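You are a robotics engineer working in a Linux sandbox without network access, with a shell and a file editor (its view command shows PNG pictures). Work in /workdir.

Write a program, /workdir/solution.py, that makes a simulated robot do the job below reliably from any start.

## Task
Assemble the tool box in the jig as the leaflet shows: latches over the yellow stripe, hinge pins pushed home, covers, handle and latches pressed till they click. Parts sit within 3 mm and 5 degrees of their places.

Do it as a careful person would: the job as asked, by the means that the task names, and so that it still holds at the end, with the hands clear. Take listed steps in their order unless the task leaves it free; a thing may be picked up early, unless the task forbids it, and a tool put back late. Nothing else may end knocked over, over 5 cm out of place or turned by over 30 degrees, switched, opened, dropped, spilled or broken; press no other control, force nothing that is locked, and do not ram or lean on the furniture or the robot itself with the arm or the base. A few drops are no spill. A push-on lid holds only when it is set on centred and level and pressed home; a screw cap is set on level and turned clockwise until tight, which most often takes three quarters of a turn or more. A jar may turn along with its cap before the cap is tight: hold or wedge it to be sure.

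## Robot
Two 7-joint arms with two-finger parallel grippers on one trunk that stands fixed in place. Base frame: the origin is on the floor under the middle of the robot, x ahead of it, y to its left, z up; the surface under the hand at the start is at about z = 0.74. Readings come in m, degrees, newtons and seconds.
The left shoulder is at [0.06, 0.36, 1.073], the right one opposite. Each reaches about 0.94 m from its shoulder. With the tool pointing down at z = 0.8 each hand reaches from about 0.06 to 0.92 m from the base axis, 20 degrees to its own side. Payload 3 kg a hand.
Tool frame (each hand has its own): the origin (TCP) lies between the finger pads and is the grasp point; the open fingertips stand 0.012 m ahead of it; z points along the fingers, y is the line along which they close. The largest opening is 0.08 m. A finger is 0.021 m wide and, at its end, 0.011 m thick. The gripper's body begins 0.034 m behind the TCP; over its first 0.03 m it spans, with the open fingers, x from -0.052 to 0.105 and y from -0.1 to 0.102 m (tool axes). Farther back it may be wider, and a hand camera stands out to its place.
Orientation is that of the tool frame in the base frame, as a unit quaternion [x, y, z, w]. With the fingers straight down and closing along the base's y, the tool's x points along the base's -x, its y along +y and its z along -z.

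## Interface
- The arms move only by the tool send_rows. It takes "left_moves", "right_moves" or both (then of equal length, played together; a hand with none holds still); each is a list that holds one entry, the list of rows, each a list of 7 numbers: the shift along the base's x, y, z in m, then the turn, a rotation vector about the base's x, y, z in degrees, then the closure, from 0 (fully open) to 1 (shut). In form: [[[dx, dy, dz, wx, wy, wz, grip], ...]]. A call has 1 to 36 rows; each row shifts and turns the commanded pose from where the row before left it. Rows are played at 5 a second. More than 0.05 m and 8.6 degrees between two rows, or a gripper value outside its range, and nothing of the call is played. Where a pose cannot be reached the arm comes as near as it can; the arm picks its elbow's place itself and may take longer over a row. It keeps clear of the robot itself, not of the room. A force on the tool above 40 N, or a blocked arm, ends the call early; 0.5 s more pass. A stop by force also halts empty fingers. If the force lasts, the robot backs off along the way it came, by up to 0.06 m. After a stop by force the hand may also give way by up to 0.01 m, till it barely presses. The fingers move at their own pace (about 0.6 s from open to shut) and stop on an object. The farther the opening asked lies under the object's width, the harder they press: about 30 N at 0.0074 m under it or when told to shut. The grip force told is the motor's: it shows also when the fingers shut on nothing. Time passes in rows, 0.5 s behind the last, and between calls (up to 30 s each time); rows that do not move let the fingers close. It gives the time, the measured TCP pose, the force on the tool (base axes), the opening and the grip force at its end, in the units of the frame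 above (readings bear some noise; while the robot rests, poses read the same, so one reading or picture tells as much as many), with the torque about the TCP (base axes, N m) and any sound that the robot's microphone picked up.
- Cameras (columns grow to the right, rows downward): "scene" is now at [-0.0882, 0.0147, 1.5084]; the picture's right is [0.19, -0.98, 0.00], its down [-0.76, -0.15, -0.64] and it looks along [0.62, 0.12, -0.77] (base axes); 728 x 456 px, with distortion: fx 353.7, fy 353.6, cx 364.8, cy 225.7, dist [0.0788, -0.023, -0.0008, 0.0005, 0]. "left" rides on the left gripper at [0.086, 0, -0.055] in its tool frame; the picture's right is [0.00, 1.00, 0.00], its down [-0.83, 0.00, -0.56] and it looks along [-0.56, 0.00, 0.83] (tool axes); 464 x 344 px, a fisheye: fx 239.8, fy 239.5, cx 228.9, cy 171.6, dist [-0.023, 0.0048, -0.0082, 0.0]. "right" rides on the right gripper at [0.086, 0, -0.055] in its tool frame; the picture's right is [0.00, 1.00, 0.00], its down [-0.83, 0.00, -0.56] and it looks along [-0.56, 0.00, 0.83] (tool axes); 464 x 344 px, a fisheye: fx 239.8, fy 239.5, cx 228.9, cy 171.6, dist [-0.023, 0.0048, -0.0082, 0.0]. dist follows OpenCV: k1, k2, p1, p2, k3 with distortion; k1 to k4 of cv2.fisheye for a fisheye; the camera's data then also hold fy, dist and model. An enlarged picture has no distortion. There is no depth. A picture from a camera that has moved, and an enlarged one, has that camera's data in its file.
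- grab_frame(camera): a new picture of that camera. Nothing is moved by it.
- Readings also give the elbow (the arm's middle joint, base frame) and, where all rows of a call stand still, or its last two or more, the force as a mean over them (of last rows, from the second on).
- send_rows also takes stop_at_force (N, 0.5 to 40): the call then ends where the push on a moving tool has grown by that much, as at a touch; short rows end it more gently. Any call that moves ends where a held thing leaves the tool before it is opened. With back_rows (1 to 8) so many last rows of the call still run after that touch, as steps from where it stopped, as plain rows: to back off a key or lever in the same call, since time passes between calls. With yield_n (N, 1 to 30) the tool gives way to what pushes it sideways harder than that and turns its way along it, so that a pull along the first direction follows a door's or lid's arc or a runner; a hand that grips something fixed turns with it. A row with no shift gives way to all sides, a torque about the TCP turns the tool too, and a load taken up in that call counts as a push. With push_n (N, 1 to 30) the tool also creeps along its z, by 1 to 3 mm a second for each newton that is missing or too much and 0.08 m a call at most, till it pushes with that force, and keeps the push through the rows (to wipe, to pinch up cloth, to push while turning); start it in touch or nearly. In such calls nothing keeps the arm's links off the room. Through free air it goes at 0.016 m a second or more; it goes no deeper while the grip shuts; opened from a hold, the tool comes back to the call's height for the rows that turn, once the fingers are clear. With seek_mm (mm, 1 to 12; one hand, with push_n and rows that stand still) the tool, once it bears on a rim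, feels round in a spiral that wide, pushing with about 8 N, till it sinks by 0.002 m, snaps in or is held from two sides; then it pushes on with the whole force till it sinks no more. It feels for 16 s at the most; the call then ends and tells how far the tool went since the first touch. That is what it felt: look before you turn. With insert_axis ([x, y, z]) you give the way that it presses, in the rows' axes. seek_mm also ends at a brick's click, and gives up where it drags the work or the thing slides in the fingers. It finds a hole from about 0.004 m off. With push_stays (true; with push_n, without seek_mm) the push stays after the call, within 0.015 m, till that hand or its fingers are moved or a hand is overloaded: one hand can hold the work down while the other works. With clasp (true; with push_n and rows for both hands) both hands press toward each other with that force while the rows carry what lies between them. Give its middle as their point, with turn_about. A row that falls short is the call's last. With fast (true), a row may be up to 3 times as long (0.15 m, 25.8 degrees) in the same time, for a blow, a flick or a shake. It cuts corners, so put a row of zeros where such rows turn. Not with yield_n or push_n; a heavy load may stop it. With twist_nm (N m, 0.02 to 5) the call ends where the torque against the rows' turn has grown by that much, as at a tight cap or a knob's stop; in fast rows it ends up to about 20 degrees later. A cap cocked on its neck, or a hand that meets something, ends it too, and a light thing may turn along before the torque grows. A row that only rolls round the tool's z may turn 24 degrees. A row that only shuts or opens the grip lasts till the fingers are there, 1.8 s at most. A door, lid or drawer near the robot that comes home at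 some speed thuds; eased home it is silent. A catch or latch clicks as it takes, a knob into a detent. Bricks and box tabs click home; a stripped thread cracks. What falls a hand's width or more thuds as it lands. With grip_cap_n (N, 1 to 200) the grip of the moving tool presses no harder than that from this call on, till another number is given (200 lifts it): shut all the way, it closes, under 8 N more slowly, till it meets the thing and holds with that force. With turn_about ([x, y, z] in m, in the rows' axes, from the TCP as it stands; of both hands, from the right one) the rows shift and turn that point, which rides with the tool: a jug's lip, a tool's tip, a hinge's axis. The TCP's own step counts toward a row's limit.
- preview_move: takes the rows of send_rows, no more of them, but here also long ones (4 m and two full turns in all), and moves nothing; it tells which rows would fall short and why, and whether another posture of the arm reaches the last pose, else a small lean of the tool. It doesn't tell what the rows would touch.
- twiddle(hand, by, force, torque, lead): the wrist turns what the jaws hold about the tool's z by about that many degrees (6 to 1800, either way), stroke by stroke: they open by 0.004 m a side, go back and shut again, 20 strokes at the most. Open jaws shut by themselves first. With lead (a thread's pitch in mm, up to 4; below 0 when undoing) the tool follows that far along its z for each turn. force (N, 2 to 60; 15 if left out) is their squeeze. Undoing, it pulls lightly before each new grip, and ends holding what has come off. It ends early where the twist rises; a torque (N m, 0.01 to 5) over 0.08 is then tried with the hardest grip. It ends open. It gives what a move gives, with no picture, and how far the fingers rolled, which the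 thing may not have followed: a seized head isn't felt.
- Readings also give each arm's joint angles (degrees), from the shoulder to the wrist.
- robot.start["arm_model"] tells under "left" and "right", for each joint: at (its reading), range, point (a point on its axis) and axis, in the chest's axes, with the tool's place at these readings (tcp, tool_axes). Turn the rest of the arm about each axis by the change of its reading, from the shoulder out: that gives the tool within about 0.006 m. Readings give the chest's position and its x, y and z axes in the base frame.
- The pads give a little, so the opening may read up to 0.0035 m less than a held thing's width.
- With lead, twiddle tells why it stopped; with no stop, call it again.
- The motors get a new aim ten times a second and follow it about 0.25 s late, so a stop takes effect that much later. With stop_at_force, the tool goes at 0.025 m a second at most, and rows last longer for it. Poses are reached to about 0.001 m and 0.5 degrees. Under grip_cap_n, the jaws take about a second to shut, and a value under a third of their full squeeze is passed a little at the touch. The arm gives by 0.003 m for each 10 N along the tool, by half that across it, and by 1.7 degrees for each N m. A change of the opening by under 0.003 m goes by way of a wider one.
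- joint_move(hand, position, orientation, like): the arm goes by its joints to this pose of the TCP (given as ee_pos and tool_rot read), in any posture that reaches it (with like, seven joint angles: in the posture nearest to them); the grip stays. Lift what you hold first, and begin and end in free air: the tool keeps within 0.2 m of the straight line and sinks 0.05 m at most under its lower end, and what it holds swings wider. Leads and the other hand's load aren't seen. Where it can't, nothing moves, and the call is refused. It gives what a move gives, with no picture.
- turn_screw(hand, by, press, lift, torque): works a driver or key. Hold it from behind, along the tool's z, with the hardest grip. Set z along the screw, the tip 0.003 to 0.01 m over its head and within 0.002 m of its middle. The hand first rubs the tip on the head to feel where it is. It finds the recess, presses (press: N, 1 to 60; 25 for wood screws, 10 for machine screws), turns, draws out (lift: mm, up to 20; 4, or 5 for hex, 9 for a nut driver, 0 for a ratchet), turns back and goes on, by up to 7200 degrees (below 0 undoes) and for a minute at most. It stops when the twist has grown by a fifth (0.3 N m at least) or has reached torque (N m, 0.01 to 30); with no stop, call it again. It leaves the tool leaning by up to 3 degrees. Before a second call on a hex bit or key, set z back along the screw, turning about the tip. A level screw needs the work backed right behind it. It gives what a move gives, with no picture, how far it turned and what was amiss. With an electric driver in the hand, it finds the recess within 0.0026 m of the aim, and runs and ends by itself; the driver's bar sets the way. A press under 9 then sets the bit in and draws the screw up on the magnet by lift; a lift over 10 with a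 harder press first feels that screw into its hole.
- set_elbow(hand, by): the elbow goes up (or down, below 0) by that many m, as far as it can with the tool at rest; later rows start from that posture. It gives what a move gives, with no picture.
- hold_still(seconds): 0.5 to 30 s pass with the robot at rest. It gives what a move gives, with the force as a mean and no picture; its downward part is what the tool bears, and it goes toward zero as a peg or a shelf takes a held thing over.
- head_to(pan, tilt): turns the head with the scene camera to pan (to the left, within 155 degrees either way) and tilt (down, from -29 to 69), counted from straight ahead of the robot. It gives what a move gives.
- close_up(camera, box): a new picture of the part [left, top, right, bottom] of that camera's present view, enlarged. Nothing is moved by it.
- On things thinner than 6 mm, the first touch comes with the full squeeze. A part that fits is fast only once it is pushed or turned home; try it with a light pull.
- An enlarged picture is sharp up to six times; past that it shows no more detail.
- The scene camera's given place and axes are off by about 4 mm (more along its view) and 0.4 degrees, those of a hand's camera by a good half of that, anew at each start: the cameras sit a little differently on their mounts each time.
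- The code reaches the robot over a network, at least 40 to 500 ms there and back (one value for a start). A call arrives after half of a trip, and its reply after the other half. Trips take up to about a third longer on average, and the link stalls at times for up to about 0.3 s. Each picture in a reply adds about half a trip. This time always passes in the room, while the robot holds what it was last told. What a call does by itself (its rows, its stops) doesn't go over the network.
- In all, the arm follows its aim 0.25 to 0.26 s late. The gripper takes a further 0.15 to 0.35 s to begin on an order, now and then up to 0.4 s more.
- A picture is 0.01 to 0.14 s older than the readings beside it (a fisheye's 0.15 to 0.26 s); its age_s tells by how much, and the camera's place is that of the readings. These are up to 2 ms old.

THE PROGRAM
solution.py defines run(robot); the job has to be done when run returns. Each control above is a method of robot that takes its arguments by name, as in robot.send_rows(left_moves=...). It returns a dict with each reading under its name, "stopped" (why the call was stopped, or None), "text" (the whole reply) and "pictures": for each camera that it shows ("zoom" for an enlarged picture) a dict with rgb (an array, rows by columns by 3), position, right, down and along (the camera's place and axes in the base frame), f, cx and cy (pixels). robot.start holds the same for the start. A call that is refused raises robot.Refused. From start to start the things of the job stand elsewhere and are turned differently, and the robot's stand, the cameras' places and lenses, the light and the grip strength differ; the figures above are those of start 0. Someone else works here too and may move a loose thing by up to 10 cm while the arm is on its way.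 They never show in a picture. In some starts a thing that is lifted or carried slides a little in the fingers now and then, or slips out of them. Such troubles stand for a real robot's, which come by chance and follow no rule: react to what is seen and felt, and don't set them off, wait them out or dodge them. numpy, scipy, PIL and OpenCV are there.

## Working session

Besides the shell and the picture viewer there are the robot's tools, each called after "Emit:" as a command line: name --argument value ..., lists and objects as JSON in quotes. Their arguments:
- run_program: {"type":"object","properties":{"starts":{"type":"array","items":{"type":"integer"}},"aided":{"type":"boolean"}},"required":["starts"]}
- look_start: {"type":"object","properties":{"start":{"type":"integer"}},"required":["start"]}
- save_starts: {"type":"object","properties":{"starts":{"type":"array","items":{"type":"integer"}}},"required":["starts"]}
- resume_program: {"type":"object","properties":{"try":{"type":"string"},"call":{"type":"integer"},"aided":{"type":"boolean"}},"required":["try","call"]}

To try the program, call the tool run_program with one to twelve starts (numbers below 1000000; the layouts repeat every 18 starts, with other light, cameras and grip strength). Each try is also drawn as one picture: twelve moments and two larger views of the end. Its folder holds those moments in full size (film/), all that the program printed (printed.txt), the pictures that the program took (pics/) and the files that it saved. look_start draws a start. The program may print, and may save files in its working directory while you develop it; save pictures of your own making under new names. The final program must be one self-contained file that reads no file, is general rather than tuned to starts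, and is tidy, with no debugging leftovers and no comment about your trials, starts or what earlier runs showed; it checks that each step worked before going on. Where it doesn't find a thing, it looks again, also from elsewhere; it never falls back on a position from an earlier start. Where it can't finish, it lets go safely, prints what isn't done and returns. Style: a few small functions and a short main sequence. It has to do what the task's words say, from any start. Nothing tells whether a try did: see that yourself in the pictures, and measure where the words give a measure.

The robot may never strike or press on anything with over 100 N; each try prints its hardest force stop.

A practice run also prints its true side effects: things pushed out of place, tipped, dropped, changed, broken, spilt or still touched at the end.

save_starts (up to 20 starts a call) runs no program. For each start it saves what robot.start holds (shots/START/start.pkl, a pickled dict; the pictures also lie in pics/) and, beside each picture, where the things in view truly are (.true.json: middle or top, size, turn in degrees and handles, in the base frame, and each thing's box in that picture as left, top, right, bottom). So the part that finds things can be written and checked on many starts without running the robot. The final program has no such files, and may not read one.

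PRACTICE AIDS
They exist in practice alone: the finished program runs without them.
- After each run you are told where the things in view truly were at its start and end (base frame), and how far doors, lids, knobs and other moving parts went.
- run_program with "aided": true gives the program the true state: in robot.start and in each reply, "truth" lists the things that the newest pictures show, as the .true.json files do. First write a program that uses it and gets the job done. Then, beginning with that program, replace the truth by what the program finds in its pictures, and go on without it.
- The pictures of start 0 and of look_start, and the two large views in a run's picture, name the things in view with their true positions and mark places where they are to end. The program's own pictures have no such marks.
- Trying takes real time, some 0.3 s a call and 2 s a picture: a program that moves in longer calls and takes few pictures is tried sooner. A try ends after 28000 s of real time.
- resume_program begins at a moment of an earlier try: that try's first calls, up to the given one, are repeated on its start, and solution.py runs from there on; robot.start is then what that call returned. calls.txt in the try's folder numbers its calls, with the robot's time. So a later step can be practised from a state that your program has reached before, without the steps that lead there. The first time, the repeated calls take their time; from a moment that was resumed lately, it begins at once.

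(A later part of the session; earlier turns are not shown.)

```bash
cd /workdir && cat src/h_plan.py src/i_work.py
```

```text
# ---------------------------------------------------------------- choosing arms, grips and ways

Hold = namedtuple("Hold", "cost arm grip pose")
Route = namedtuple("Route", "cost pick put meeting stopover", defaults=[None, False])
NO_ROUTE = Route(np.inf, None, None)
HAND_OVER_COST, DETOUR_COST = 4.0, 9.0


def crowding(grip, pose, others, sweep):
    """A cost for how near the open hand comes to the table and to other things, there and along the sweep."""
    hand, tool = hand_model(round(grip.width + 6 * (grip.width > 0))), pose @ grip.tool
    if lowest([(hand, tool)]) < TABLE_Z + 0.6:
        return np.inf
    gap = min(clearance(hand, shift(*k * sweep) @ tool, others, 8) for k in ((0, 0.5, 1) if sweep.any() else (0,)))
    return (8 - gap) ** 2 / 12 if gap > 0.4 else np.inf


def holds(bench, grips, poses, others=None, sweep=np.zeros(3)):
    """For each arm and grip, the cheapest hold on a part at one of these poses."""
    best, tools = {}, np.array(poses)[:, None] @ np.array([grip.tool for grip in grips])
    pairs = np.argwhere(tools[..., 2, 2] < -0.6)
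    tools = tools[tuple(pairs.T)]
    costs = np.array([arm.strain(tools) for arm in bench.arms]) + (1 + tools[:, 2, 2]) * 4
    for (p, g), own in zip(pairs, costs.T):
        crowd = 0 if others is None or own.min() == np.inf else crowding(grips[g], poses[p], others, sweep)
        for arm, cost in zip(bench.arms, own + crowd + grips[g].cost / 2):
            if cost < best.get((arm, grips[g]), (np.inf,))[0]:
                best[arm, grips[g]] = Hold(cost, arm, grips[g], poses[p])
    return best


def way_out(bench, part):
    """The pull that frees a part before it can be lifted."""
    stands = [(model, pose) for model, pose in bench.around() if model is PIN_BLOCK]
    stuck = part.model is PIN and clearance(PIN, part.pose, stands) < -3
    return -43 * part.pose[:3, 0] * stuck


def picks(bench, part, others):
    return holds(bench, part.kind.grips, [part.pose @ twin for twin in part.kind.twins], others, way_out(bench, part))


def puts(bench, part, place):
    """Holds with which the part can be let go at its place."""
    kind, back = part.kind, shift(*-part.kind.short * part.kind.way)
    return holds(bench, kind.grips, [place @ back @ twin for twin in kind.twins], bench.around(part))


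@lru_cache(maxsize=None)
def go_together(given, taken):
    """Whether two hands can hold a part in these grips at once."""
    return given.tool[:3, 2] @ taken.tool[:3, 2] < 0.2 and clearance(
        hand_model(round(given.width + 10)), given.tool, [(hand_model(round(taken.width + 14)), taken.tool)]) > 7


@lru_cache(maxsize=None)
def meeting_place(bench, giver, given, taken):
    """The cost and the part's pose for passing it from hand to hand, over the table in front of the jig."""
    across = Rotation.align_vectors([-giver.side * Y], [given.tool[:3, 2] - taken.tool[:3, 2]])[0].as_rotvec(degrees=True)
    level, x = turn(*across) @ shift(*-given.tool[:3, 3]), bench.named["jig"].pose[0, 3] - 175
    rolled = [turn(x=tilt) @ turn(y=roll) @ level for tilt in (-15, 0, 15) for roll in range(0, 360, 15)]
    rolled = [pose for pose in rolled if max((pose @ grip.tool)[2, 2] for grip in (given, taken)) < 0.05]
    spots = np.array([shift(x, y, TABLE_Z + 180) @ turn(z=yaw) for y in (-60, 0, 60) for yaw in range(-60, 61, 20)])
    poses = (spots[:, None] @ np.array(rolled)).reshape(-1, 4, 4)
    costs = giver.strain(poses @ given.tool) + bench.other(giver).strain(poses @ taken.tool)
    return costs.min(), poses[np.argmin(costs)]


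def direct_route(starts, ends):
    return cheapest([Route(pick.cost + ends[key].cost, pick, ends[key]) for key, pick in starts.items() if key in ends], NO_ROUTE)


def best_route(bench, starts, ends):
    """The cheapest way from one of these starts to one of these ends: straight, or through the other hand."""
    best = direct_route(starts, ends)
    passes = [(pick.cost + put.cost + HAND_OVER_COST, pick, put) for pick, put in product(starts.values(), ends.values())
              if pick.arm is not put.arm]
    for cost, pick, put in sorted(passes, key=lambda option: option[0]):
        if cost < best.cost - 1 and go_together(pick.grip, put.grip):
            strain, meeting = meeting_place(bench, pick.arm, pick.grip, put.grip)
            best = cheapest([best, Route(cost + strain, pick, put, meeting)])
    return best


def footprint(model, pose, corner, cell):
    return cv2.convexHull(np.int32(np.rint((place_of(pose, model.corners)[:, :2] - corner) / cell)))


def free_spots(bench, part, rest, cell=5):
    """Costs and poses for laying the part down within the spread of the other things, away from the box."""
    jig, (low, high) = bench.named["jig"].pose, bench.extent + [[-15], [15]]
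    free = np.zeros(np.int32((high - low) / cell)[::-1], np.uint8)
    free[1:-1, 1:-1] = 1
    for model, pose in bench.around(part) + [(FINISHED_BOX, jig @ shift(30 * s, 30 * t)) for s, t in CORNERS]:
        cv2.fillConvexPoly(free, footprint(model, inv(jig) @ pose, low, cell), 0)
    room = cell * cv2.distanceTransform(free, cv2.DIST_L2, 5)
    spots, reach = [], int(part.model.radius / cell) + 1
    for pose in resting(part.model, [rest], height=TABLE_Z - jig[2, 3])[::3]:
        pose = shift(*-place_of(pose, part.model.middle)[:2]) @ pose
        shape = cv2.fillConvexPoly(np.zeros((2 * reach + 1,) * 2, np.uint8), footprint(part.model, pose, -reach * cell, cell), 1)
        spare = cv2.erode(room, shape)
        costs = np.where(spare > 14, (45 - spare).clip(0) / 8, np.inf) + np.abs(low[0] + cell * np.arange(spare.shape[1])) / 400
        for _ in range(10):
            cost, _, at, _ = cv2.minMaxLoc(costs)
            if cost < 99:
                spots.append((cost, jig @ shift(*low + cell * np.array(at)) @ pose))
                cv2.circle(costs, at, 70 // cell, 99, -1)
    return spots


def stopover(bench, part, starts, ends, rests, most=np.inf):
    """The cheapest route that lays the part down on a free spot, from where it can go on to one of the ends."""
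    def by(cost, pose, others):
        there = holds(bench, part.kind.grips, [pose @ twin for twin in part.kind.twins], others)
        first = direct_route(starts, there)
        onward = min(most, best_route(bench, there, ends).cost) if first.cost < np.inf else 0
        return first._replace(cost=DETOUR_COST + cost + first.cost + onward, stopover=True)
    rough = [(by(*spot, None).cost, spot) for rest in rests if starts for spot in free_spots(bench, part, rest)]
    others, best = bench.around(part) + [(FINISHED_BOX, bench.named["jig"].pose)], NO_ROUTE
    for cost, spot in sorted(rough, key=lambda pair: pair[0])[:30]:
        if cost + 1 < best.cost:
            best = cheapest([best, by(*spot, others)])
    return best


def plan(bench, parts, place):
    """The part that is best brought to the place, and its route."""
    ends = puts(bench, parts[0], place)
    starts = {part: picks(bench, part, bench.around(part)) for part in parts}
    routes = [(best_route(bench, starts[part], ends), part) for part in parts]
    if min(route.cost for route, _ in routes) > DETOUR_COST + 6:
        routes += [(stopover(bench, part, starts[part], ends, part.kind.rests), part) for part in parts]
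    return min(routes, key=lambda pair: pair[0].cost + np.linalg.norm(pair[1].middle - place[:3, 3]) / 300)


def plan_aside(bench, part):
    """A route that takes the part out of the way, if it may be to where it is handy later."""
    kind, starts = part.kind, picks(bench, part, bench.around(part))
    _, parent, slot = [step for step in STEPS if step[0] == kind.name][bench.of_kind(kind).index(part)]
    place = bench.named["jig"].pose @ (LID_SEAT if parent == "lid" else UPRIGHT) @ slot
    ends = holds(bench, kind.grips, [place @ twin for twin in kind.twins])
    route = stopover(bench, part, starts, ends, kind.rests, DETOUR_COST)
    return route if route.pick else stopover(bench, part, starts, ends, [part.pose], DETOUR_COST), part


def plan_release(bench, arm):
    """A hold with which the arm can lay its load on a free spot, if need be on whatever side is lowest."""
    part = arm.load
    starts = {(arm, arm.gripped): Hold(0, arm, arm.gripped, None)}
    route = stopover(bench, part, starts, {}, part.kind.rests, 0)
    return (route if route.pick else stopover(bench, part, starts, {}, [DOWN @ arm.hold], 0)).put


def in_the_way(bench, parts):
    """A loose part that keeps the hands from one of these parts."""
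    for part, other in product(parts, bench.loose()):
        near = np.linalg.norm(other.middle - part.middle) < 150 + other.model.radius
        if other is not part and near and len(picks(bench, part, bench.around(part, other))) > len(picks(bench, part, bench.around(part))):
            if picks(bench, other, bench.around(other)):
                return other
    return None


def shut_in(bench, model):
    """The loose parts that this model, standing in the jig, would cover or put out of reach."""
    def cost(part, others):
        return cheapest(picks(bench, part, others).values(), NO_ROUTE).cost
    box = [(model, bench.named["jig"].pose)]
    stands = [(thing.model, thing.pose) for thing in bench.things if thing.kind is None]
    gaps = {part: clearance(part.model, part.pose, box, 130) for part in bench.loose() if part.model not in (BODY, LID, DIVIDER, PIN)}
    return [part for part, gap in gaps.items() if gap < 6 or (gap < 130 and cost(part, stands + box) > cost(part, stands) + 9)]


# ---------------------------------------------------------------- taking, passing and fitting parts

SEEN = 0.4
# Where a part is tried, across its way, when it does not go in.
TRIALS = ((0, 0), (0, 0), (1.1, 0), (-1.1, 0), (0, 1.1), (0, -1.1), (2.2, 0), (-2.2, 0), (0, 2.2), (0, -2.2))


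def inspect(bench, arm, part):
    """Fits a loose part, and the parts right beside it, in a picture from the hand above it."""
    under = arm.tool[:3, 3] + upward(arm.tool) * (part.middle[2] - arm.tool[2, 3]) / upward(arm.tool)[2]
    view = arm.look(np.vstack([part.corners, under + 40 * np.array([X, -X, Y, -Y])]))
    beside = [other for other in bench.loose() if other is not part and clearance(other.model, other.pose, [(part.model, part.pose)], 35) < 35]
    for thing in (*beside, part):
        found = fit(thing.model, thing.pose, [view], (3, 3, 0.3, 0.2, 0.2, 4), bench.around(thing), upright_frame(thing.model, thing.pose))
        if found.outline > SEEN:
            thing.pose = found.pose
    if found.outline <= SEEN:
        raise Trouble("the %s is not where it was" % part.kind.name)


def upward(tool):
    """The steepest way up along which the fingers slide off what lies between them."""
    return unit(Z - tool[:3, 1] * tool[2, 1])


def over(part, tool, room):
    """The tool drawn back until its fingertips stand that far above the part."""
    rise = max(TABLE_Z + 47, part.corners[:, 2].max()) + room - place_of(tool, 12 * Z)[2]
    return shift(*upward(tool) * rise / upward(tool)[2]) @ tool


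def opening_for(hold, others):
    """The opening that leaves the fingers most room, toward the part and toward its neighbours."""
    def room(spare):
        return min(spare / 2, clearance(hand_model(round(hold.grip.width + spare)), hold.pose @ hold.grip.tool, others) + 1)
    return min(80, hold.grip.width + max((12, 9, 6), key=room))


def close_on(arm, part, grip):
    """Shuts the fingers, which centres the part between them."""
    error = six_of(inv(arm.tool) @ part.pose @ grip.tool) * (1, 0, 1, 0, 1, 0)
    arm.grip(0)
    if arm.opening < 1 or abs(arm.opening + 0.5 - grip.width) > 3:
        arm.grip(grip.width + 10)
        raise Trouble("the fingers did not close on the %s" % part.kind.name)
    arm.load, arm.gripped, arm.hold = part, grip, nudge(error) @ inv(grip.tool)


def pick(bench, part, hold):
    """Takes the part that lies under the hand, and lifts it."""
    arm, tool, pull = hold.arm, hold.pose @ hold.grip.tool, way_out(bench, part)
    arm.asked = opening_for(hold, bench.around(part))
    arm.settle(over(part, tool, 8), 1.5)
    arm.go(tool, step=5, stop_at_force=6)
    if (arm.tool - tool)[:3, 3] @ upward(tool) > 3:
        raise Trouble("the fingers met something beside the %s" % part.kind.name)
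    part.pose = hold.pose
    close_on(arm, part, hold.grip)
    freed = shift(*pull) @ arm.aim
    if not arm.go(freed, shift(z=10) @ freed, step=6):
        let_go(arm)
        raise Trouble("the %s did not come up" % part.kind.name)


def check_load(bench, arm, *also):
    """Fits the part between the fingers, where it may have slid or swung; the view also shows these points."""
    part = arm.load
    view = arm.look(np.vstack([place_of(arm.tool @ arm.hold, part.model.corners), *also]))
    found = fit(part.model, arm.tool @ arm.hold, [view], (1.5, 0.4, 1.5, 1.5, 2, 0.7), bench.around(), arm.tool)
    for swing in (0, 15, -15, 30, -30) if found.outline < SEEN + 0.15 else ():
        wide = fit(part.model, arm.tool @ turn(y=swing) @ arm.hold, [view], (5, 0.4, 5, 2, 7, 1), bench.around(), arm.tool)
        found = max(found, wide, key=lambda each: each.outline + each.inner - 0.1 * (each is wide))
    if found.outline < SEEN:
        raise Trouble("the %s is not between the fingers as it was" % part.kind.name)
    arm.hold = inv(arm.tool) @ found.pose
    return view


def let_go(arm, away=None, spare=7):
    """Opens the fingers a little and draws the hand away."""
    part, arm.load = arm.load, None
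    part.pose = arm.tool @ arm.hold
    arm.grip(arm.gripped.width + spare)
    arm.go(shift(*15 * (upward(arm.tool) if away is None else away)) @ arm.aim, step=6)


def set_down(bench, hold):
    """Lays the part in the hand on the table."""
    arm, part = hold.arm, hold.arm.load
    travel(bench, arm, raised(arm, hold.pose @ inv(arm.hold), TABLE_Z + 30))
    with suppress(Trouble):
        check_load(bench, arm)
    arm.go(shift(z=-2) @ hold.pose @ inv(arm.hold), step=4, stop_at_force=4)
    let_go(arm)
    part.pose = hold.pose


def hand_over(bench, route):
    """Passes the part to the other hand."""
    giver, taker, grip, part = route.pick.arm, route.put.arm, route.put.grip, route.pick.arm.load
    travel(bench, giver, route.meeting @ inv(giver.hold))
    check_load(bench, giver)
    part.pose, taker.asked = giver.tool @ giver.hold, min(80, grip.width + 12)
    travel(bench, taker, part.pose @ grip.tool @ shift(z=-130))
    try:
        taker.go(part.pose @ grip.tool @ shift(z=-40), step=25, rest=2)
        giver.grip(0)
        check_load(bench, giver)
        part.pose = giver.tool @ giver.hold
        found = fit(part.model, part.pose, [taker.look(part.corners)], (1, 1, 1, 0.7, 0.7, 0.7), shapes(giver, giver.tool)[:1])
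        part.pose = found.pose if found.outline > SEEN else part.pose
        taker.settle(part.pose @ grip.tool @ shift(z=-25))
        if not taker.go(part.pose @ grip.tool, step=5, stop_at_force=5):
            raise Trouble("the hands met in passing the %s" % part.kind.name)
        close_on(taker, part, grip)
        let_go(giver, -giver.tool[:3, 2], 11)
    finally:
        empty = giver if taker.load else taker
        empty.go(empty.aim @ shift(z=-110), step=20)
    park(bench, giver)


def refit_parent(bench, arm, parent, view):
    """Moves the estimate of the body or the lid some way toward what the view shows; the jig leaves it little play."""
    found = fit(parent.model, parent.pose, [view], (0.5, 0.5, 0.1, 0.05, 0.05, 0.2), bench.around(parent) + shapes(arm, arm.tool)[1:])
    if parent.kind and found.outline > SEEN:
        parent.pose = parent.pose @ nudge(0.3 * six_of(inv(parent.pose) @ found.pose))


def insert(bench, hold, parent, slot):
    """Lines the part in the hand up with its place and slides it in."""
    arm, part, kind = hold.arm, hold.arm.load, hold.arm.load.kind
    twin = nearest_twin(kind, parent.pose @ slot, hold.pose)

    def tool_at(before, trial=(0, 0)):
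        aside = trial[0] * np.cross(kind.way, Y) + trial[1] * Y
        return parent.pose @ slot @ shift(*aside - before * kind.way) @ twin @ inv(arm.hold)

    travel(bench, arm, shift(z=25 if kind.way[2] == 0 else 0) @ tool_at(kind.lead + 12))
    for trial in TRIALS:
        arm.go(tool_at(kind.lead + 8), step=8, rest=2, stop_at_force=10)
        refit_parent(bench, arm, parent, check_load(bench, arm, place_of(parent.pose @ slot, part.model.corners)))
        arm.settle(tool_at(kind.lead + 3, trial))
        arm.go(tool_at(kind.short or -3, trial), step=4, stop_at_force=10)
        if arm.clicked or has_entered(kind, arm.tool @ arm.hold, parent.pose @ slot):
            let_go(arm)
            return
    arm.go(tool_at(kind.lead + 8), step=8)
    raise Trouble("the %s does not go in" % kind.name)


def nearest_twin(kind, place, pose):
    return min(kind.twins, key=lambda twin: apart(place @ twin, pose)[1])


def has_entered(kind, pose, place):
    """Whether a part at this pose is in its place, or so far in that it can be pushed home."""
    off = pose @ inv(nearest_twin(kind, place, pose))
    move = place_of(inv(place) @ off, kind.model.middle) - kind.model.middle
    left, most = move @ -kind.way, (kind.lead + kind.short) / 2 if kind.pushes else 3
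    return -6 < left < most and np.linalg.norm(move + left * kind.way) < 5 and apart(off, place)[1] < 9


def push_home(bench, part, place, force):
    """Presses the part in with shut fingers."""
    kind, back = part.kind, -place[:3, :3] @ part.kind.way
    options = holds(bench, kind.pushes, [place @ twin for twin in kind.twins], bench.around(part)).values()
    if not options:
        raise Trouble("the fingers cannot get at the %s" % kind.name)
    hold = min(options, key=lambda hold: hold.cost + sum(apart(hold.arm.tool, hold.pose @ hold.grip.tool)) / 20)
    arm, tool, twin = hold.arm, hold.pose @ hold.grip.tool, nearest_twin(kind, place, part.pose)
    before = shift(*((part.pose - place @ twin)[:3, 3] @ back + 6) * back) @ tool
    park(bench, bench.other(arm))
    arm.go(shift(z=max(0, 12 + before[2, 3] - arm.aim[2, 3])) @ arm.aim)
    arm.asked = 0
    travel(bench, arm, shift(z=12) @ before)
    arm.grip(0)
    arm.settle(before)
    arm.go(shift(*-0.6 * force * back) @ tool, step=3, stop_at_force=force)
    part.pose = shift(*max(0, (arm.tool - tool)[:3, 3] @ back) * back) @ place @ twin
    arm.go(shift(*(6 + max(0, (tool - arm.aim)[:3, 3] @ back)) * back) @ arm.aim, step=6)


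def verify(bench, part, place):
    """Looks whether the part sits in its place."""
    arm = min(bench.arms, key=lambda arm: np.linalg.norm(arm.tool[:3, 3] - part.middle))
    arm.go(shift(z=45) @ arm.aim, rest=2)
    found = fit(part.model, part.pose, [arm.look(part.corners)], (1.5, 1.5, 1.5, 1, 1, 1), bench.around(part))
    if found.outline + found.inner > SEEN:
        part.pose = found.pose
    seat = place @ nearest_twin(part.kind, place, part.pose)
    off = six_of(inv(seat) @ part.pose)
    if np.abs(off).max() > 4 and not any(arm.clicked for arm in bench.arms):
        raise Trouble("the %s does not sit in its place" % part.kind.name)
    part.pose = seat @ nudge(off * (0.3, 0.3, 0, 0, 0, 0.3))


def finish(bench, part, place):
    """Presses a part home that has entered its place, till it clicks if it should, and checks it."""
    kind, bench.handled = part.kind, part
    for force in ((25, 35) if kind.clicks else (20,)) if kind.pushes else ():
        if not any(arm.clicked for arm in bench.arms):
            push_home(bench, part, place, force)
    if kind.clicks and not any(arm.clicked for arm in bench.arms):
        raise Trouble("the %s has not clicked" % kind.name)
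    verify(bench, part, place)
    part.loose, bench.handled, bench.named[kind.name] = False, None, part
    for arm in bench.arms:
        arm.clicked = False


def take(bench, choose):
    """Plans, looks at the chosen part from close by, plans anew if it lies otherwise, and takes it."""
    seen = None
    for _ in range(4):
        route, part = choose()
        if route.cost == np.inf:
            return route
        arm, tool, bench.handled = route.pick.arm, route.pick.pose @ route.pick.grip.tool, part
        if seen is part and max(apart(arm.tool, over(part, tool, 25))) < 15:
            break
        park(bench, bench.other(arm))
        arm.asked = opening_for(route.pick, bench.around(part))
        travel(bench, arm, over(part, tool, 25))
        inspect(bench, arm, part)
        seen = part
    pick(bench, part, route.pick)
    return route


def set_aside(bench, part):
    route = take(bench, lambda: plan_aside(bench, part))
    if route.cost == np.inf:
        raise Trouble("the %s cannot be moved" % part.kind.name)
    set_down(bench, route.put)


def bring(bench, parts, parent, slot):
    """Takes one of these parts a stage on: into its place, or to where it can be gripped better."""
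    route = take(bench, lambda: plan(bench, parts, parent.pose @ slot))
    if route.cost == np.inf:
        other = in_the_way(bench, parts)
        if other is None:
            bench.handled = parts[0]
            raise Trouble("the %s cannot be gripped" % parts[0].kind.name)
        set_aside(bench, other)
    elif route.stopover:
        set_down(bench, route.put)
    else:
        if route.meeting is not None:
            hand_over(bench, route)
        insert(bench, route.put, parent, slot)


def assemble(bench, name, parent, slot):
    """Does one step of the leaflet."""
    kind, parent, box = KINDS[name], bench.named[parent], [(FINISHED_BOX, bench.named["jig"].pose)]
    for _ in range(8):
        place = bench.place = parent.pose @ slot
        parts = [part for part in bench.loose() if part.kind is kind]
        if not parts:
            raise Trouble("the %s is not to be seen" % name)
        for part in parts:
            if has_entered(kind, part.pose, place):
                return finish(bench, part, place)
        blocking = shut_in(bench, BODY if name == "body" else FINISHED_BOX) if name in ("body", "lid") else ()
        if blocking:
            set_aside(bench, blocking[0])
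        else:
            bring(bench, [part for part in parts if clearance(part.model, part.pose, box) < 2] or parts, parent, slot)
    raise Trouble("the %s could not be brought to its place" % name)
```

```bash
cd /workdir && cat dev/x_trace.py dev/lg.sh dev/build.py dev/lib.py dev/v.py dev/p.py; ls runs | tail -20; ls runs/019_start0
```

```text
# ---- development tracing (not part of the final program)
import time, pickle, traceback, os
np.set_printoptions(precision=1, suppress=True, linewidth=220)
DEV = {'calls': 0, 't': 0.0, 'pic': 0, 'bench': None, 't0': time.time(), 'robot': None}
NAMES = {id(v): k for k, v in list(globals().items()) if isinstance(v, Model)}
NAMES.update({id(v): k for k, v in CUPS.items()})
def log(*a):
    with open('log.txt', 'a') as f: print('%3d %6.1f' % (DEV['calls'], DEV['t']), *a, file=f)
def spin_and_lean(tool):
    axis = np.cross((0, 0, -1), tool[:3, 2])
    lean = unit(axis)[:2] * np.degrees(np.arctan2(np.linalg.norm(axis), -tool[2, 2]))
    return yaw_of(turn(*-lean) @ tool @ DOWN), lean
def _short(x):
    if isinstance(x, Thing): return '%s@%s' % (NAMES[id(x.model)], x.middle.round())
    if isinstance(x, (Arm, Kind)): return x.name
    if isinstance(x, Hold):
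        t = x.pose @ x.grip.tool; s, l = spin_and_lean(t)
        return 'Hold(%s c%.1f w%.0f at %s spin %d lean %s post %s)' % (x.arm.name, x.cost, x.grip.width, t[:3, 3].round(), s, l.round(), np.int32(x.arm.posture(t)[0]))
    if isinstance(x, Route): return 'Route(%s meet %s)' % (_short(x.put), None if x.meeting is None else six_of(x.meeting).round())
    if isinstance(x, np.ndarray) and x.shape == (4, 4): return str(six_of(x).round())
    if isinstance(x, (Bench, list)) or callable(x): return ''
    return str(x)
class Spy:
    def __init__(s, robot): s.r, s.start, s.Refused = robot, robot.start, robot.Refused
    def __getattr__(s, name):
        def call(**k):
            try: r = getattr(s.r, name)(**k)
            except s.Refused as e:
                log('   REFUSED', name, str(e)[:200], np.int32(k.get('like', []))); raise
            DEV['calls'] += 1; DEV['t'] = r.get('t', DEV['t'])
            DEV['reply'] = r
            if name in ('send_rows', 'joint_move'):
                h = k.get('hand') or ('left' if 'left_moves' in k else 'right')
                with open('all.txt', 'a') as f: print(DEV['calls'], DEV['t'], h[0], len(k.get(h + '_moves', [[]])[0]), k.get('stop_at_force', ''), np.array(r[h + '_ee_pos']) * 1000, r[h + '_force'], round(r[h + '_width'] * 1000, 1), np.int32(r[h + '_joint angles']), 'STOP' * bool(r['stopped']), file=f)
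                if name == 'joint_move' and np.abs(np.array(k['like']) - r[h + '_joint angles']).max() > 8: log('   unlike', h, np.int32(k['like']), np.int32(r[h + '_joint angles']))
                odd = [l for l in r['text'].split('\n') if not l.startswith(('t:', 'left_', 'right_', 'chest', 'head', 'stops so far', 'stopped', 'left joints', 'right joints'))]
                if r['stopped'] or odd or DEV.get('all'):
                    log('   !', h, (r['stopped'] or '').replace('the force on the tool changed by as much as was asked', 'TOUCH').split(';')[0][:120], odd, 'at', np.array(r[h + '_ee_pos']) * 1000, 'F', r[h + '_force'], 'w', round(r[h + '_width'] * 1000, 1))
            return r
        return call
def _wrap(name):
    inner = globals()[name]
    def f(*a, **k):
        log(name, *[_short(x) for x in a]); return inner(*a, **k)
    globals()[name] = f
for _n in DEV.get('wrap', 'pick set_down hand_over insert push_home set_aside in_the_way search study'.split()): _wrap(_n)
_fit = fit
def fit(model, pose, views, spread, others=(), frame=None):
    r = _fit(model, pose, views, spread, others, frame)
    if views[0].tool is not None and not DEV.get('quiet'):
        fr = pose @ shift(*model.middle) if frame is None else frame
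        log('   fit', NAMES[id(model)], 'pic', getattr(views[0], 'n', '?'), 'd', six_of(inv(fr) @ r.pose @ inv(pose) @ fr), 'q %.2f %.2f' % r[1:], 'mid', place_of(r.pose, model.middle), 'yaw %.1f' % yaw_of(r.pose))
        if hasattr(views[0], 'n'):
            with open('fits.pkl', 'ab') as f:
                pickle.dump((views[0].n, NAMES[id(model)], pose, spread, [(NAMES.get(id(m), 'hand'), p) for m, p in others], frame, r.pose, views[0].pose, views[0].tool, views[0].opening, views[0].f), f)
    return r
_look = Arm.look
def look(self, points):
    v = _look(self, points); v.n = DEV['pic'] = DEV['calls']
    return v
Arm.look = look
_settle = Arm.settle
def settle(self, goal, within=1.0):
    e0, n = six_of(inv(self.tool) @ goal), DEV['calls']; _settle(self, goal, within)
    with open('settle.txt', 'a') as f: print(n, self.name, DEV['calls'] - n, e0, six_of(inv(self.tool) @ goal).round(2).tolist(), file=f)
Arm.settle = settle
_close_on = close_on
def close_on(arm, part, grip):
    try: _close_on(arm, part, grip)
    finally: log('   closed', round(arm.opening, 1), 'of', grip.width, 'F', arm.force)
_let_go = let_go
def let_go(arm, *a):
    p = arm.tool @ arm.hold
    log('   let go', six_of(inv(DEV['bench'].named['jig'].pose) @ p), 'F', arm.force); _let_go(arm, *a)
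_calibrate = calibrate
def calibrate(bench):
    old = [a.mount for a in bench.arms]; _calibrate(bench)
    log('calibrated', [(six_of(inv(m) @ a.mount).round(2).tolist(), round(a.zoom, 4)) for m, a in zip(old, bench.arms)], six_of(bench.named['jig'].pose).round(2).tolist())
_examine = examine
def examine(kind, views, known, point, expected):
    with open('examine.pkl', 'ab') as f:
        pickle.dump((kind.name, [(v.n, v.pose, v.tool, v.opening, v.f) for v in views], [(NAMES[id(m)], p) for m, p in known], point, expected), f)
    DEV['quiet'], t = True, time.time(); r = _examine(kind, views, known, point, expected); DEV['quiet'] = False
    log('   examined', kind.name, [v.n for v in views], point, None if r is None else (place_of(r, kind.model.middle), r[2, :3].round(2).tolist(), round(yaw_of(r))), 'real %d' % (time.time() - t))
    return r
def _init(s, text):
    Exception.__init__(s, text); log('TROUBLE', text); print(DEV['calls'], text)
Trouble.__init__ = _init
def dump(bench, tag):
    state = dict(things=[(NAMES[id(t.model)], t.pose, t.kind and t.kind.name, t.loose) for t in bench.things], lost=[t.lost for t in bench.things],
                 named={k: bench.things.index(t) for k, t in bench.named.items()}, fix=bench.head_fix, extent=bench.extent,
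                 arms=[(a.mount, a.zoom, a.asked, a.aim) for a in bench.arms], calls=DEV['calls'], start={**bench.robot.start, 'text': '', 'pictures': {k: {**v, 'rgb': np.shape(v['rgb'])} for k, v in bench.robot.start['pictures'].items()}}, tools=[a.tool for a in bench.arms])
    with open('states.pkl', 'ab') as f: pickle.dump((tag, state), f)
_assemble = assemble
def assemble(bench, name, parent, slot):
    log('=== assemble', name, slot[:3, 3], 'real %d' % (time.time() - DEV['t0'])); dump(bench, name)
    _assemble(bench, name, parent, slot)
_prepare = prepare
def prepare(bench):
    DEV['bench'] = bench; _prepare(bench); dump(bench, 'prepared')
def restore(robot, state):
    start = dict(state['start']); start['pictures'] = {k: {**v, 'rgb': np.zeros(v['rgb'], 'u1')} for k, v in start['pictures'].items()}
    now = {k: v for k, v in robot.start.items() if k != 'pictures'}
    robot.start = start; b = Bench(robot)
    for nm, p, k, loose in state['things']: b.add(CUPS[nm] if nm in CUPS else globals()[nm], p, KINDS.get(k)).loose = loose
    b.named = {k: b.things[i] for k, i in state['named'].items()}; b.head_fix, b.extent = state['fix'], state['extent']
    for a, (m, z, asked, aim) in zip(b.arms, state['arms']):
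        a.mount, a.zoom, a.asked, a.aim = m, z, asked, aim
        if 'left_ee_pos' in now: a.reply = now
    for t, l in zip(b.things, state.get('lost', [])): t.lost = l
    DEV['calls'] = state['calls']; DEV['bench'] = b
    return b
_run = run
def run(robot):
    try: _run(Spy(robot))
    except Exception as e:
        log(traceback.format_exc()[-900:]); print('EXC', DEV['calls'], repr(e))
    log('END real %d' % (time.time() - DEV['t0']))
#!/bin/bash
# lg.sh run [from-call] : condensed log
awk -v a=${2:-0} -v b=${3:-99999} '$1+0>=a && $1+0<=b' /workdir/runs/$1*/log.txt | grep -v "^ *File\|^    [a-z~^ ]\|Traceback\|^$" | sed -e 's/stopped in row/row/; s/ ([a-z]* hand)//; s/the force on the tool changed by as much as was asked.*com[a-z ]*/TOUCH/; s/  */ /g; s/\[ /[/g; s/ \]/]/g; s/\. / /g; s/\.\]/]/g' | cut -c1-${W:-200}
"""build.py [extra files]: concatenates src/*.py (+ extras) into solution.py"""
import glob,sys
fs=sorted(glob.glob('/workdir/src/*.py'))+sys.argv[1:]
open('/workdir/solution.py','w').write(''.join(open(f).read() for f in fs))
import os; os.environ['OPENBLAS_NUM_THREADS']='1'
import glob as _g, pickle, json, time, sys
for _f in sorted(_g.glob('/workdir/src/*.py')): exec(compile(open(_f).read(),_f,'exec'))
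np.set_printoptions(precision=2,suppress=True,linewidth=200)
class Fake:
    def __init__(s,n): s.start=pickle.load(open(f'/workdir/shots/{n}/start.pkl','rb'))
def pic(f):
    c=json.load(open(f[:-3]+'json')); c['rgb']=cv2.imread(f)[...,::-1].copy(); return c
def zooms(d): return [pic(f) for f in sorted(_g.glob(f'/workdir/runs/{d}/pics/*zoom.png'))]
def truth(n):
    out={}
    for c in ('scene','left','right'):
        for t in json.load(open(f'/workdir/shots/{n%18}/pics/000_{c}.true.json'))['things']: out[t['name'],tuple(t['centre'])]=t
    return list(out.values())
def draw(v,items,others=(),im=None):
    im=np.clip(v.rgb,0,255).astype('u1').copy() if im is None else im
    for m,T in items:
        e=Edges(v,m,T,[o for o in others if o[1] is not T]+list(hand_in(v)),2)
        if not len(e.kind): continue
        for p,k,o in zip(e.pixels,e.kind,e.matched()):
            cv2.circle(im,tuple(np.rint(p*16).astype(int)),12,((0,255,255) if k==2 else (0,0,255)) if o else (255,0,255),-1,cv2.LINE_AA,4)
    return im
def save(ims,cols,f='/workdir/pics/m.png',rot=False):
    ims=[i[::-1,::-1] if rot else i for i in ims]
    while len(ims)%cols: ims.append(ims[0]*0)
    cv2.imwrite(f,np.vstack([np.hstack(ims[i:i+cols]) for i in range(0,len(ims),cols)])[...,::-1])
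if 'hand_in' not in globals():
    def hand_in(v): return []
import sys
A=sys.argv; sys.argv=A[:1]
exec(open('/workdir/dev/fits.py').read().split("if __name__")[0])
ims=[]
for a in A[2:]:
    run,n=a.split(':')[:2]; recs,pics,_=load_fits(run); im=cv2.imread(pics[int(n)])[...,::-1].copy()
    if len(a.split(':'))>2:
        for r in {r[1]:r for r in recs if r[0]==int(n)}.values():
            v,m,prior,sp,oth,fr,res=case(r,pics); im=draw(v,[(m,res)],oth,im)
    ims.append(im)
save(ims,int(A[1]),rot=True)
exec(open('/workdir/dev/lib.py').read())
B={**pickle.load(open('/workdir/dev/benches0.pkl','rb')),**pickle.load(open('/workdir/dev/benches5.pkl','rb'))}
def bench_of(n):
    b=Bench(Fake(n))
    if n in B:
        for nm,p,k in B[n]: b.add(CUPS[nm] if nm in CUPS else globals()[nm],p,KINDS.get(k))
    else:
        T=truth(n); d=[t for t in T if t['name']=='divider']
        j=shift(round(d[0]['centre'][0]*1000+177),round(np.mean([t['centre'][1] for t in d])*1000-165),0)
        for nm,p,k in B[0]:
            if k in(None,'pin','divider'): b.add(globals()[nm],j@shift(-615,-100)@p,KINDS.get(k))
        c=0
        for t in sorted(T,key=lambda t:t['centre'][0]):
            k={'body':'body','lid':'lid','cup':'cup','holder':'holder','cover':'cover','latch':'latch'}.get(t['name'].split()[-1])
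            if not k: continue
            if k=='cup': k=('yellow cup','red cup')[c//2]; c+=1
            K=KINDS[k]; p=turn(z=t['yaw'])@resting(K.model,K.rests)[0]
            b.add(K.model,shift(*np.array(t['centre'][:2])*1000-place_of(p,K.model.middle)[:2])@p,K)
    b.named['jig']=b.things[0]
    sp=place_of(inv(b.named['jig'].pose),np.vstack([t.corners for t in b.things]))[:,:2]; b.extent=np.array([sp.min(0),np.minimum(sp.max(0),(np.inf,200))])
    return b
def desc(h):
    t=h.pose@h.grip.tool; le=np.degrees(np.arccos(-t[2,2]))
    return '%s%.0f(%d,%d,%d)'%(h.arm.name[0],h.cost,np.linalg.norm(le),np.linalg.norm(h.arm.posture(t)[1]),h.arm.posture(t)[0][6]+45)
if __name__=='__main__':
  for n in map(int,sys.argv[1:]):
    b=bench_of(n); line=f'{n}:'; t0=time.time()
    for name,par,slot in STEPS:
        K=KINDS[name]; place=b.named[par].pose@slot
        for p in shut_in(b,BODY if name=='body' else FINISHED_BOX) if name in('body','lid') else ():
            r=plan_aside(b,p)[0]; line+=f' [{name}: {p.kind.name} {(p.middle-b.named["jig"].pose[:3,3])[:2].round()} '+(f'{r.cost:.0f}@{r.put.pose[:2,3].round()}]' if r.pick else 'NONE]')
            if r.pick: p.pose=r.put.pose
        for rep in range(4):
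            parts=[t for t in b.of_kind(K) if t.loose]
            if not parts: break
            r,part=plan(b,parts,place)
            if not np.isfinite(r.cost) and (p:=in_the_way(b,parts)):
                r=plan_aside(b,p)[0]; line+=f' [blocker {p.kind.name} {r.cost:.0f}]'
                if r.pick: p.pose=r.put.pose
                continue
            if not np.isfinite(r.cost): line+=f' {name[:3]}:NONE(picks {[len(picks(b,p,b.around(p))) for p in parts]} puts {len(puts(b,part,place))})'; break
            if r.cost>(12 if name in('pin','latch') else 8): line+=f' {name[:3]}:{desc(r.pick)}'+('~' if r.meeting is not None else '>')+desc(r.put)+('@%d,%d'%tuple(r.put.pose[:2,3]) if r.stopover else '')+'=%d'%r.cost
            if not r.stopover: break
            part.pose=r.put.pose
        if parts:
            part.pose=place; part.loose=False; b.named[name]=part
            if K.pushes:
                h=cheapest(holds(b,K.pushes,[place@t for t in K.twins],b.around(part)).values())
                if h is None or h.cost>4: line+=' push:'+(desc(h) if h else 'NONE')
    print(line,'t=%d'%(time.time()-t0),flush=True)
012_start5
013_start0
013_start13
013_start5
014_start0
015_start0
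016_start3
016_start4
016_start5
016_start7
017_start3
017_start5
018_start0
018_start3
018_start4
018_start7
019_start0
019_start3
019_start6
019_start9
all.txt
calls.txt
examine.pkl
film
film.png
fits.pkl
log.txt
pics
printed.txt
settle.txt
solution.py
states.pkl
```

```bash
cd /workdir && W=230 bash dev/lg.sh 019_start0 500 640; cat runs/019_start0/printed.txt
```

```text
502 938.8 fit HANDLE pic 502 d [1.1 0.1 0.5 0 0.6 0.1] q 0.70 0.78 mid [615.8 101.8 851.7] yaw 89.9
502 938.8 === assemble latch [-75.2 -79.7 46.7] real 1218
506 946.7 fit LATCH pic 506 d [-0.1 -0.1 -0 0.1 0 0.1] q 0.86 0.87 mid [369.7 -22.6 749.4] yaw -176.2
506 946.7 fit LATCH pic 506 d [0.1 0.1 -0 0 -0 0.1] q 0.86 0.89 mid [404.8 -20.6 777.5] yaw -89.9
506 946.7 pick LATCH@[405 -21 777] Hold(left c0.2 w4 at [400 -23 810] spin -89 lean [12 -0] post [50 24 0 127 -13 38 -28])
509 952.9 closed 2.5 of 3.7 F [0.4 0.1 -0.5]
510 954.4 insert Hold(left c3.1 w4 at [538 173 866] spin -89 lean [12 0] post [23 15 0 130 -17 39 -52]) LID@[618 101 832] [-75 -80 47 0 0 0]
515 961.1 fit LATCH pic 515 d [-0.5 0.2 -0.5 -0.2 -0.2 0.2] q 0.89 0.84 mid [543.7 173.8 885.6] yaw -90.2
515 961.1 fit LID pic 515 d [0.2 0.6 0 0 -0 -0.1] q 0.86 0.63 mid [618.5 100.6 832.4] yaw -90.0
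517 968.0 ! left ['heard: snap'] at [538 173.5 865.9] F [-1.3, 1.7, 6.3] w 2.5
517 968.0 let go [-75.3 -78.8 110.8 0.1 0.4 0.2] F [-1.3 1.7 6.3]
521 973.1 fit LATCH pic 521 d [0.3 -0.1 -0.8 0.3 0.2 0.9] q 0.96 0.70 mid [543.1 175.2 832.2] yaw -88.9
521 973.1 === assemble latch [75.2 -79.7 46.7] real 1261
528 990.3 fit LATCH pic 528 d [0.2 0.3 0.3 -0 -0 0.2] q 0.94 0.76 mid [369.9 -22.3 749.6] yaw -175.9
528 990.3 pick LATCH@[370 -22 750] Hold(right c5.9 w13 at [371 -16 763] spin 4 lean [-1 9] post [47 25 0 136 15 24 29])
531 999.7 closed 11.4 of 12.7 F [0 0.6 -0.4]
532 1001.2 set_down Hold(right c4.6 w13 at [439 -116 759] spin 59 lean [-14 8] post [34 26 0 134 -12 34 -14])
536 1007.4 fit LATCH pic 536 d [0.6 -0.2 -0.1 0.3 -1.5 0.2] q 0.90 0.75 mid [444.6 -123.5 780] yaw -120.3
537 1011.0 ! right row 9: TOUCH [] at [437.8 -117.2 761.5] F [0.3, -0.8, 2.5] w 11.4
537 1011.0 let go [208.1 -198.6 -9.5 87.7 -23 -23.7] F [0.3 -0.8 2.5]
547 1030.1 fit LATCH pic 547 d [-0.6 -1.5 0.2 0.1 0.2 0.4] q 0.94 0.91 mid [442.1 -123.4 747] yaw -119.7
547 1030.1 pick LATCH@[442 -123 747] Hold(left c0.4 w40 at [444 -124 755] spin 150 lean [6 11] post [50 44 0 99 5 47 -163])
550 1038.3 closed 39.3 of 40 F [-0.1 -0.3 -0.4]
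551 1039.7 hand_over Route(Hold(right c2.9 w4 at [538 30 867] spin 90 lean [-24 0] post [43 35 0 96 -18 66 -35]) meet [450 27 921 39 78 -34])
555 1047.9 ! left row 4: the force on the tool passed its limit at 40 N (the readings are from after the stop) [] at [440.8 59.5 931.6] F [-3.6, -5.9, 2.3] w 39.3
555 1047.9 TROUBLE the left hand did not get where it was going
556 1049.4 set_down Hold(left c0.9 w40 at [474 -132 755] spin 179 lean [-0 12] post [48 47 0 95 12 45 -141])
561 1059.3 fit LATCH pic 561 d [-0.4 0.5 -0.7 0.2 -0 0.1] q 0.93 0.84 mid [469.8 -132.6 777.9] yaw -90.0
562 1063.1 ! left row 9: TOUCH [] at [474.7 -131.7 754.4] F [-0.6, 0.0, 0.5] w 39.3
562 1063.1 let go [232.3 -171.7 -11.3 89.8 0.1 -0.1] F [-0.6 0 0.5]
573 1076.3 search LATCH@[473 -132 747] 
573 1076.3 study [474.4 -123.5 760] 148.30471250798547 300
585 1097.1 fit RAIL pic 577 d [0.5 -0.4 0 -0 -0 0.1] q 0.70 0.72 mid [404.6 14.8 762.6] yaw -89.6
585 1097.1 study [486.2 -128.7 753.1] 61.609425015970956 208.30471250798547
597 1117.2 examined latch [589, 593, 597] [486.2 -128.7 753.1] (array([473.3, -132.2, 746.8]), [-0.0, 1.0, -0.0], -90) real 0
597 1117.2 === assemble latch [75.2 -79.7 46.7] real 1440
601 1123.5 fit LATCH pic 601 d [0.1 -0.3 0.1 0 0.2 -0.2] q 0.94 0.93 mid [473.4 -132.5 746.9] yaw -90.0
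601 1123.5 pick LATCH@[473 -133 747] Hold(left c0.2 w40 at [475 -133 755] spin 179 lean [0 12] post [48 47 0 95 12 46 -141])
604 1131.4 closed 39.2 of 40 F [0.3 0.2 -0.2]
605 1132.9 hand_over Route(Hold(right c2.9 w4 at [538 30 867] spin 90 lean [-24 0] post [43 35 0 96 -18 66 -35]) meet [450 27 921 39 78 -34])
609 1141.4 ! left row 4: the force on the tool passed its limit at 40 N (the readings are from after the stop) [] at [440.6 60.5 932.2] F [-1.5, -0.9, -0.8] w 39.2
609 1141.4 TROUBLE the left hand did not get where it was going
613 1146.9 set_down Hold(left c0.9 w40 at [474 -132 755] spin 179 lean [-0 12] post [48 47 0 95 12 45 -141])
618 1158.0 fit LATCH pic 618 d [-1 0.5 -1.5 -0.3 0.4 0.4] q 0.92 0.90 mid [473.4 -130.2 779.4] yaw -90.1
619 1161.7 ! left row 9: TOUCH [] at [476.6 -131.5 755.1] F [-0.3, 0.4, 0.0] w 39.2
619 1161.7 let go [232.1 -171.7 -11.2 89.9 -0.3 0.2] F [-0.3 0.4 0]
624 1170.8 unlike left [7 -4 0 118 4 70 -70] [17 -4 -9 118 4 70 -70]
630 1174.8 search LATCH@[473 -132 747] 
630 1174.8 study [474.4 -123.5 760] 148.30471250798547 300
376 the fingers met something beside the holder
555 the left hand did not get where it was going
609 the left hand did not get where it was going
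666 the left hand did not get where it was going
720 the left hand did not get where it was going
777 the left hand did not get where it was going
831 the left hand did not get where it was going
Stopped because the left hand did not get where it was going. Not done: latch.
```

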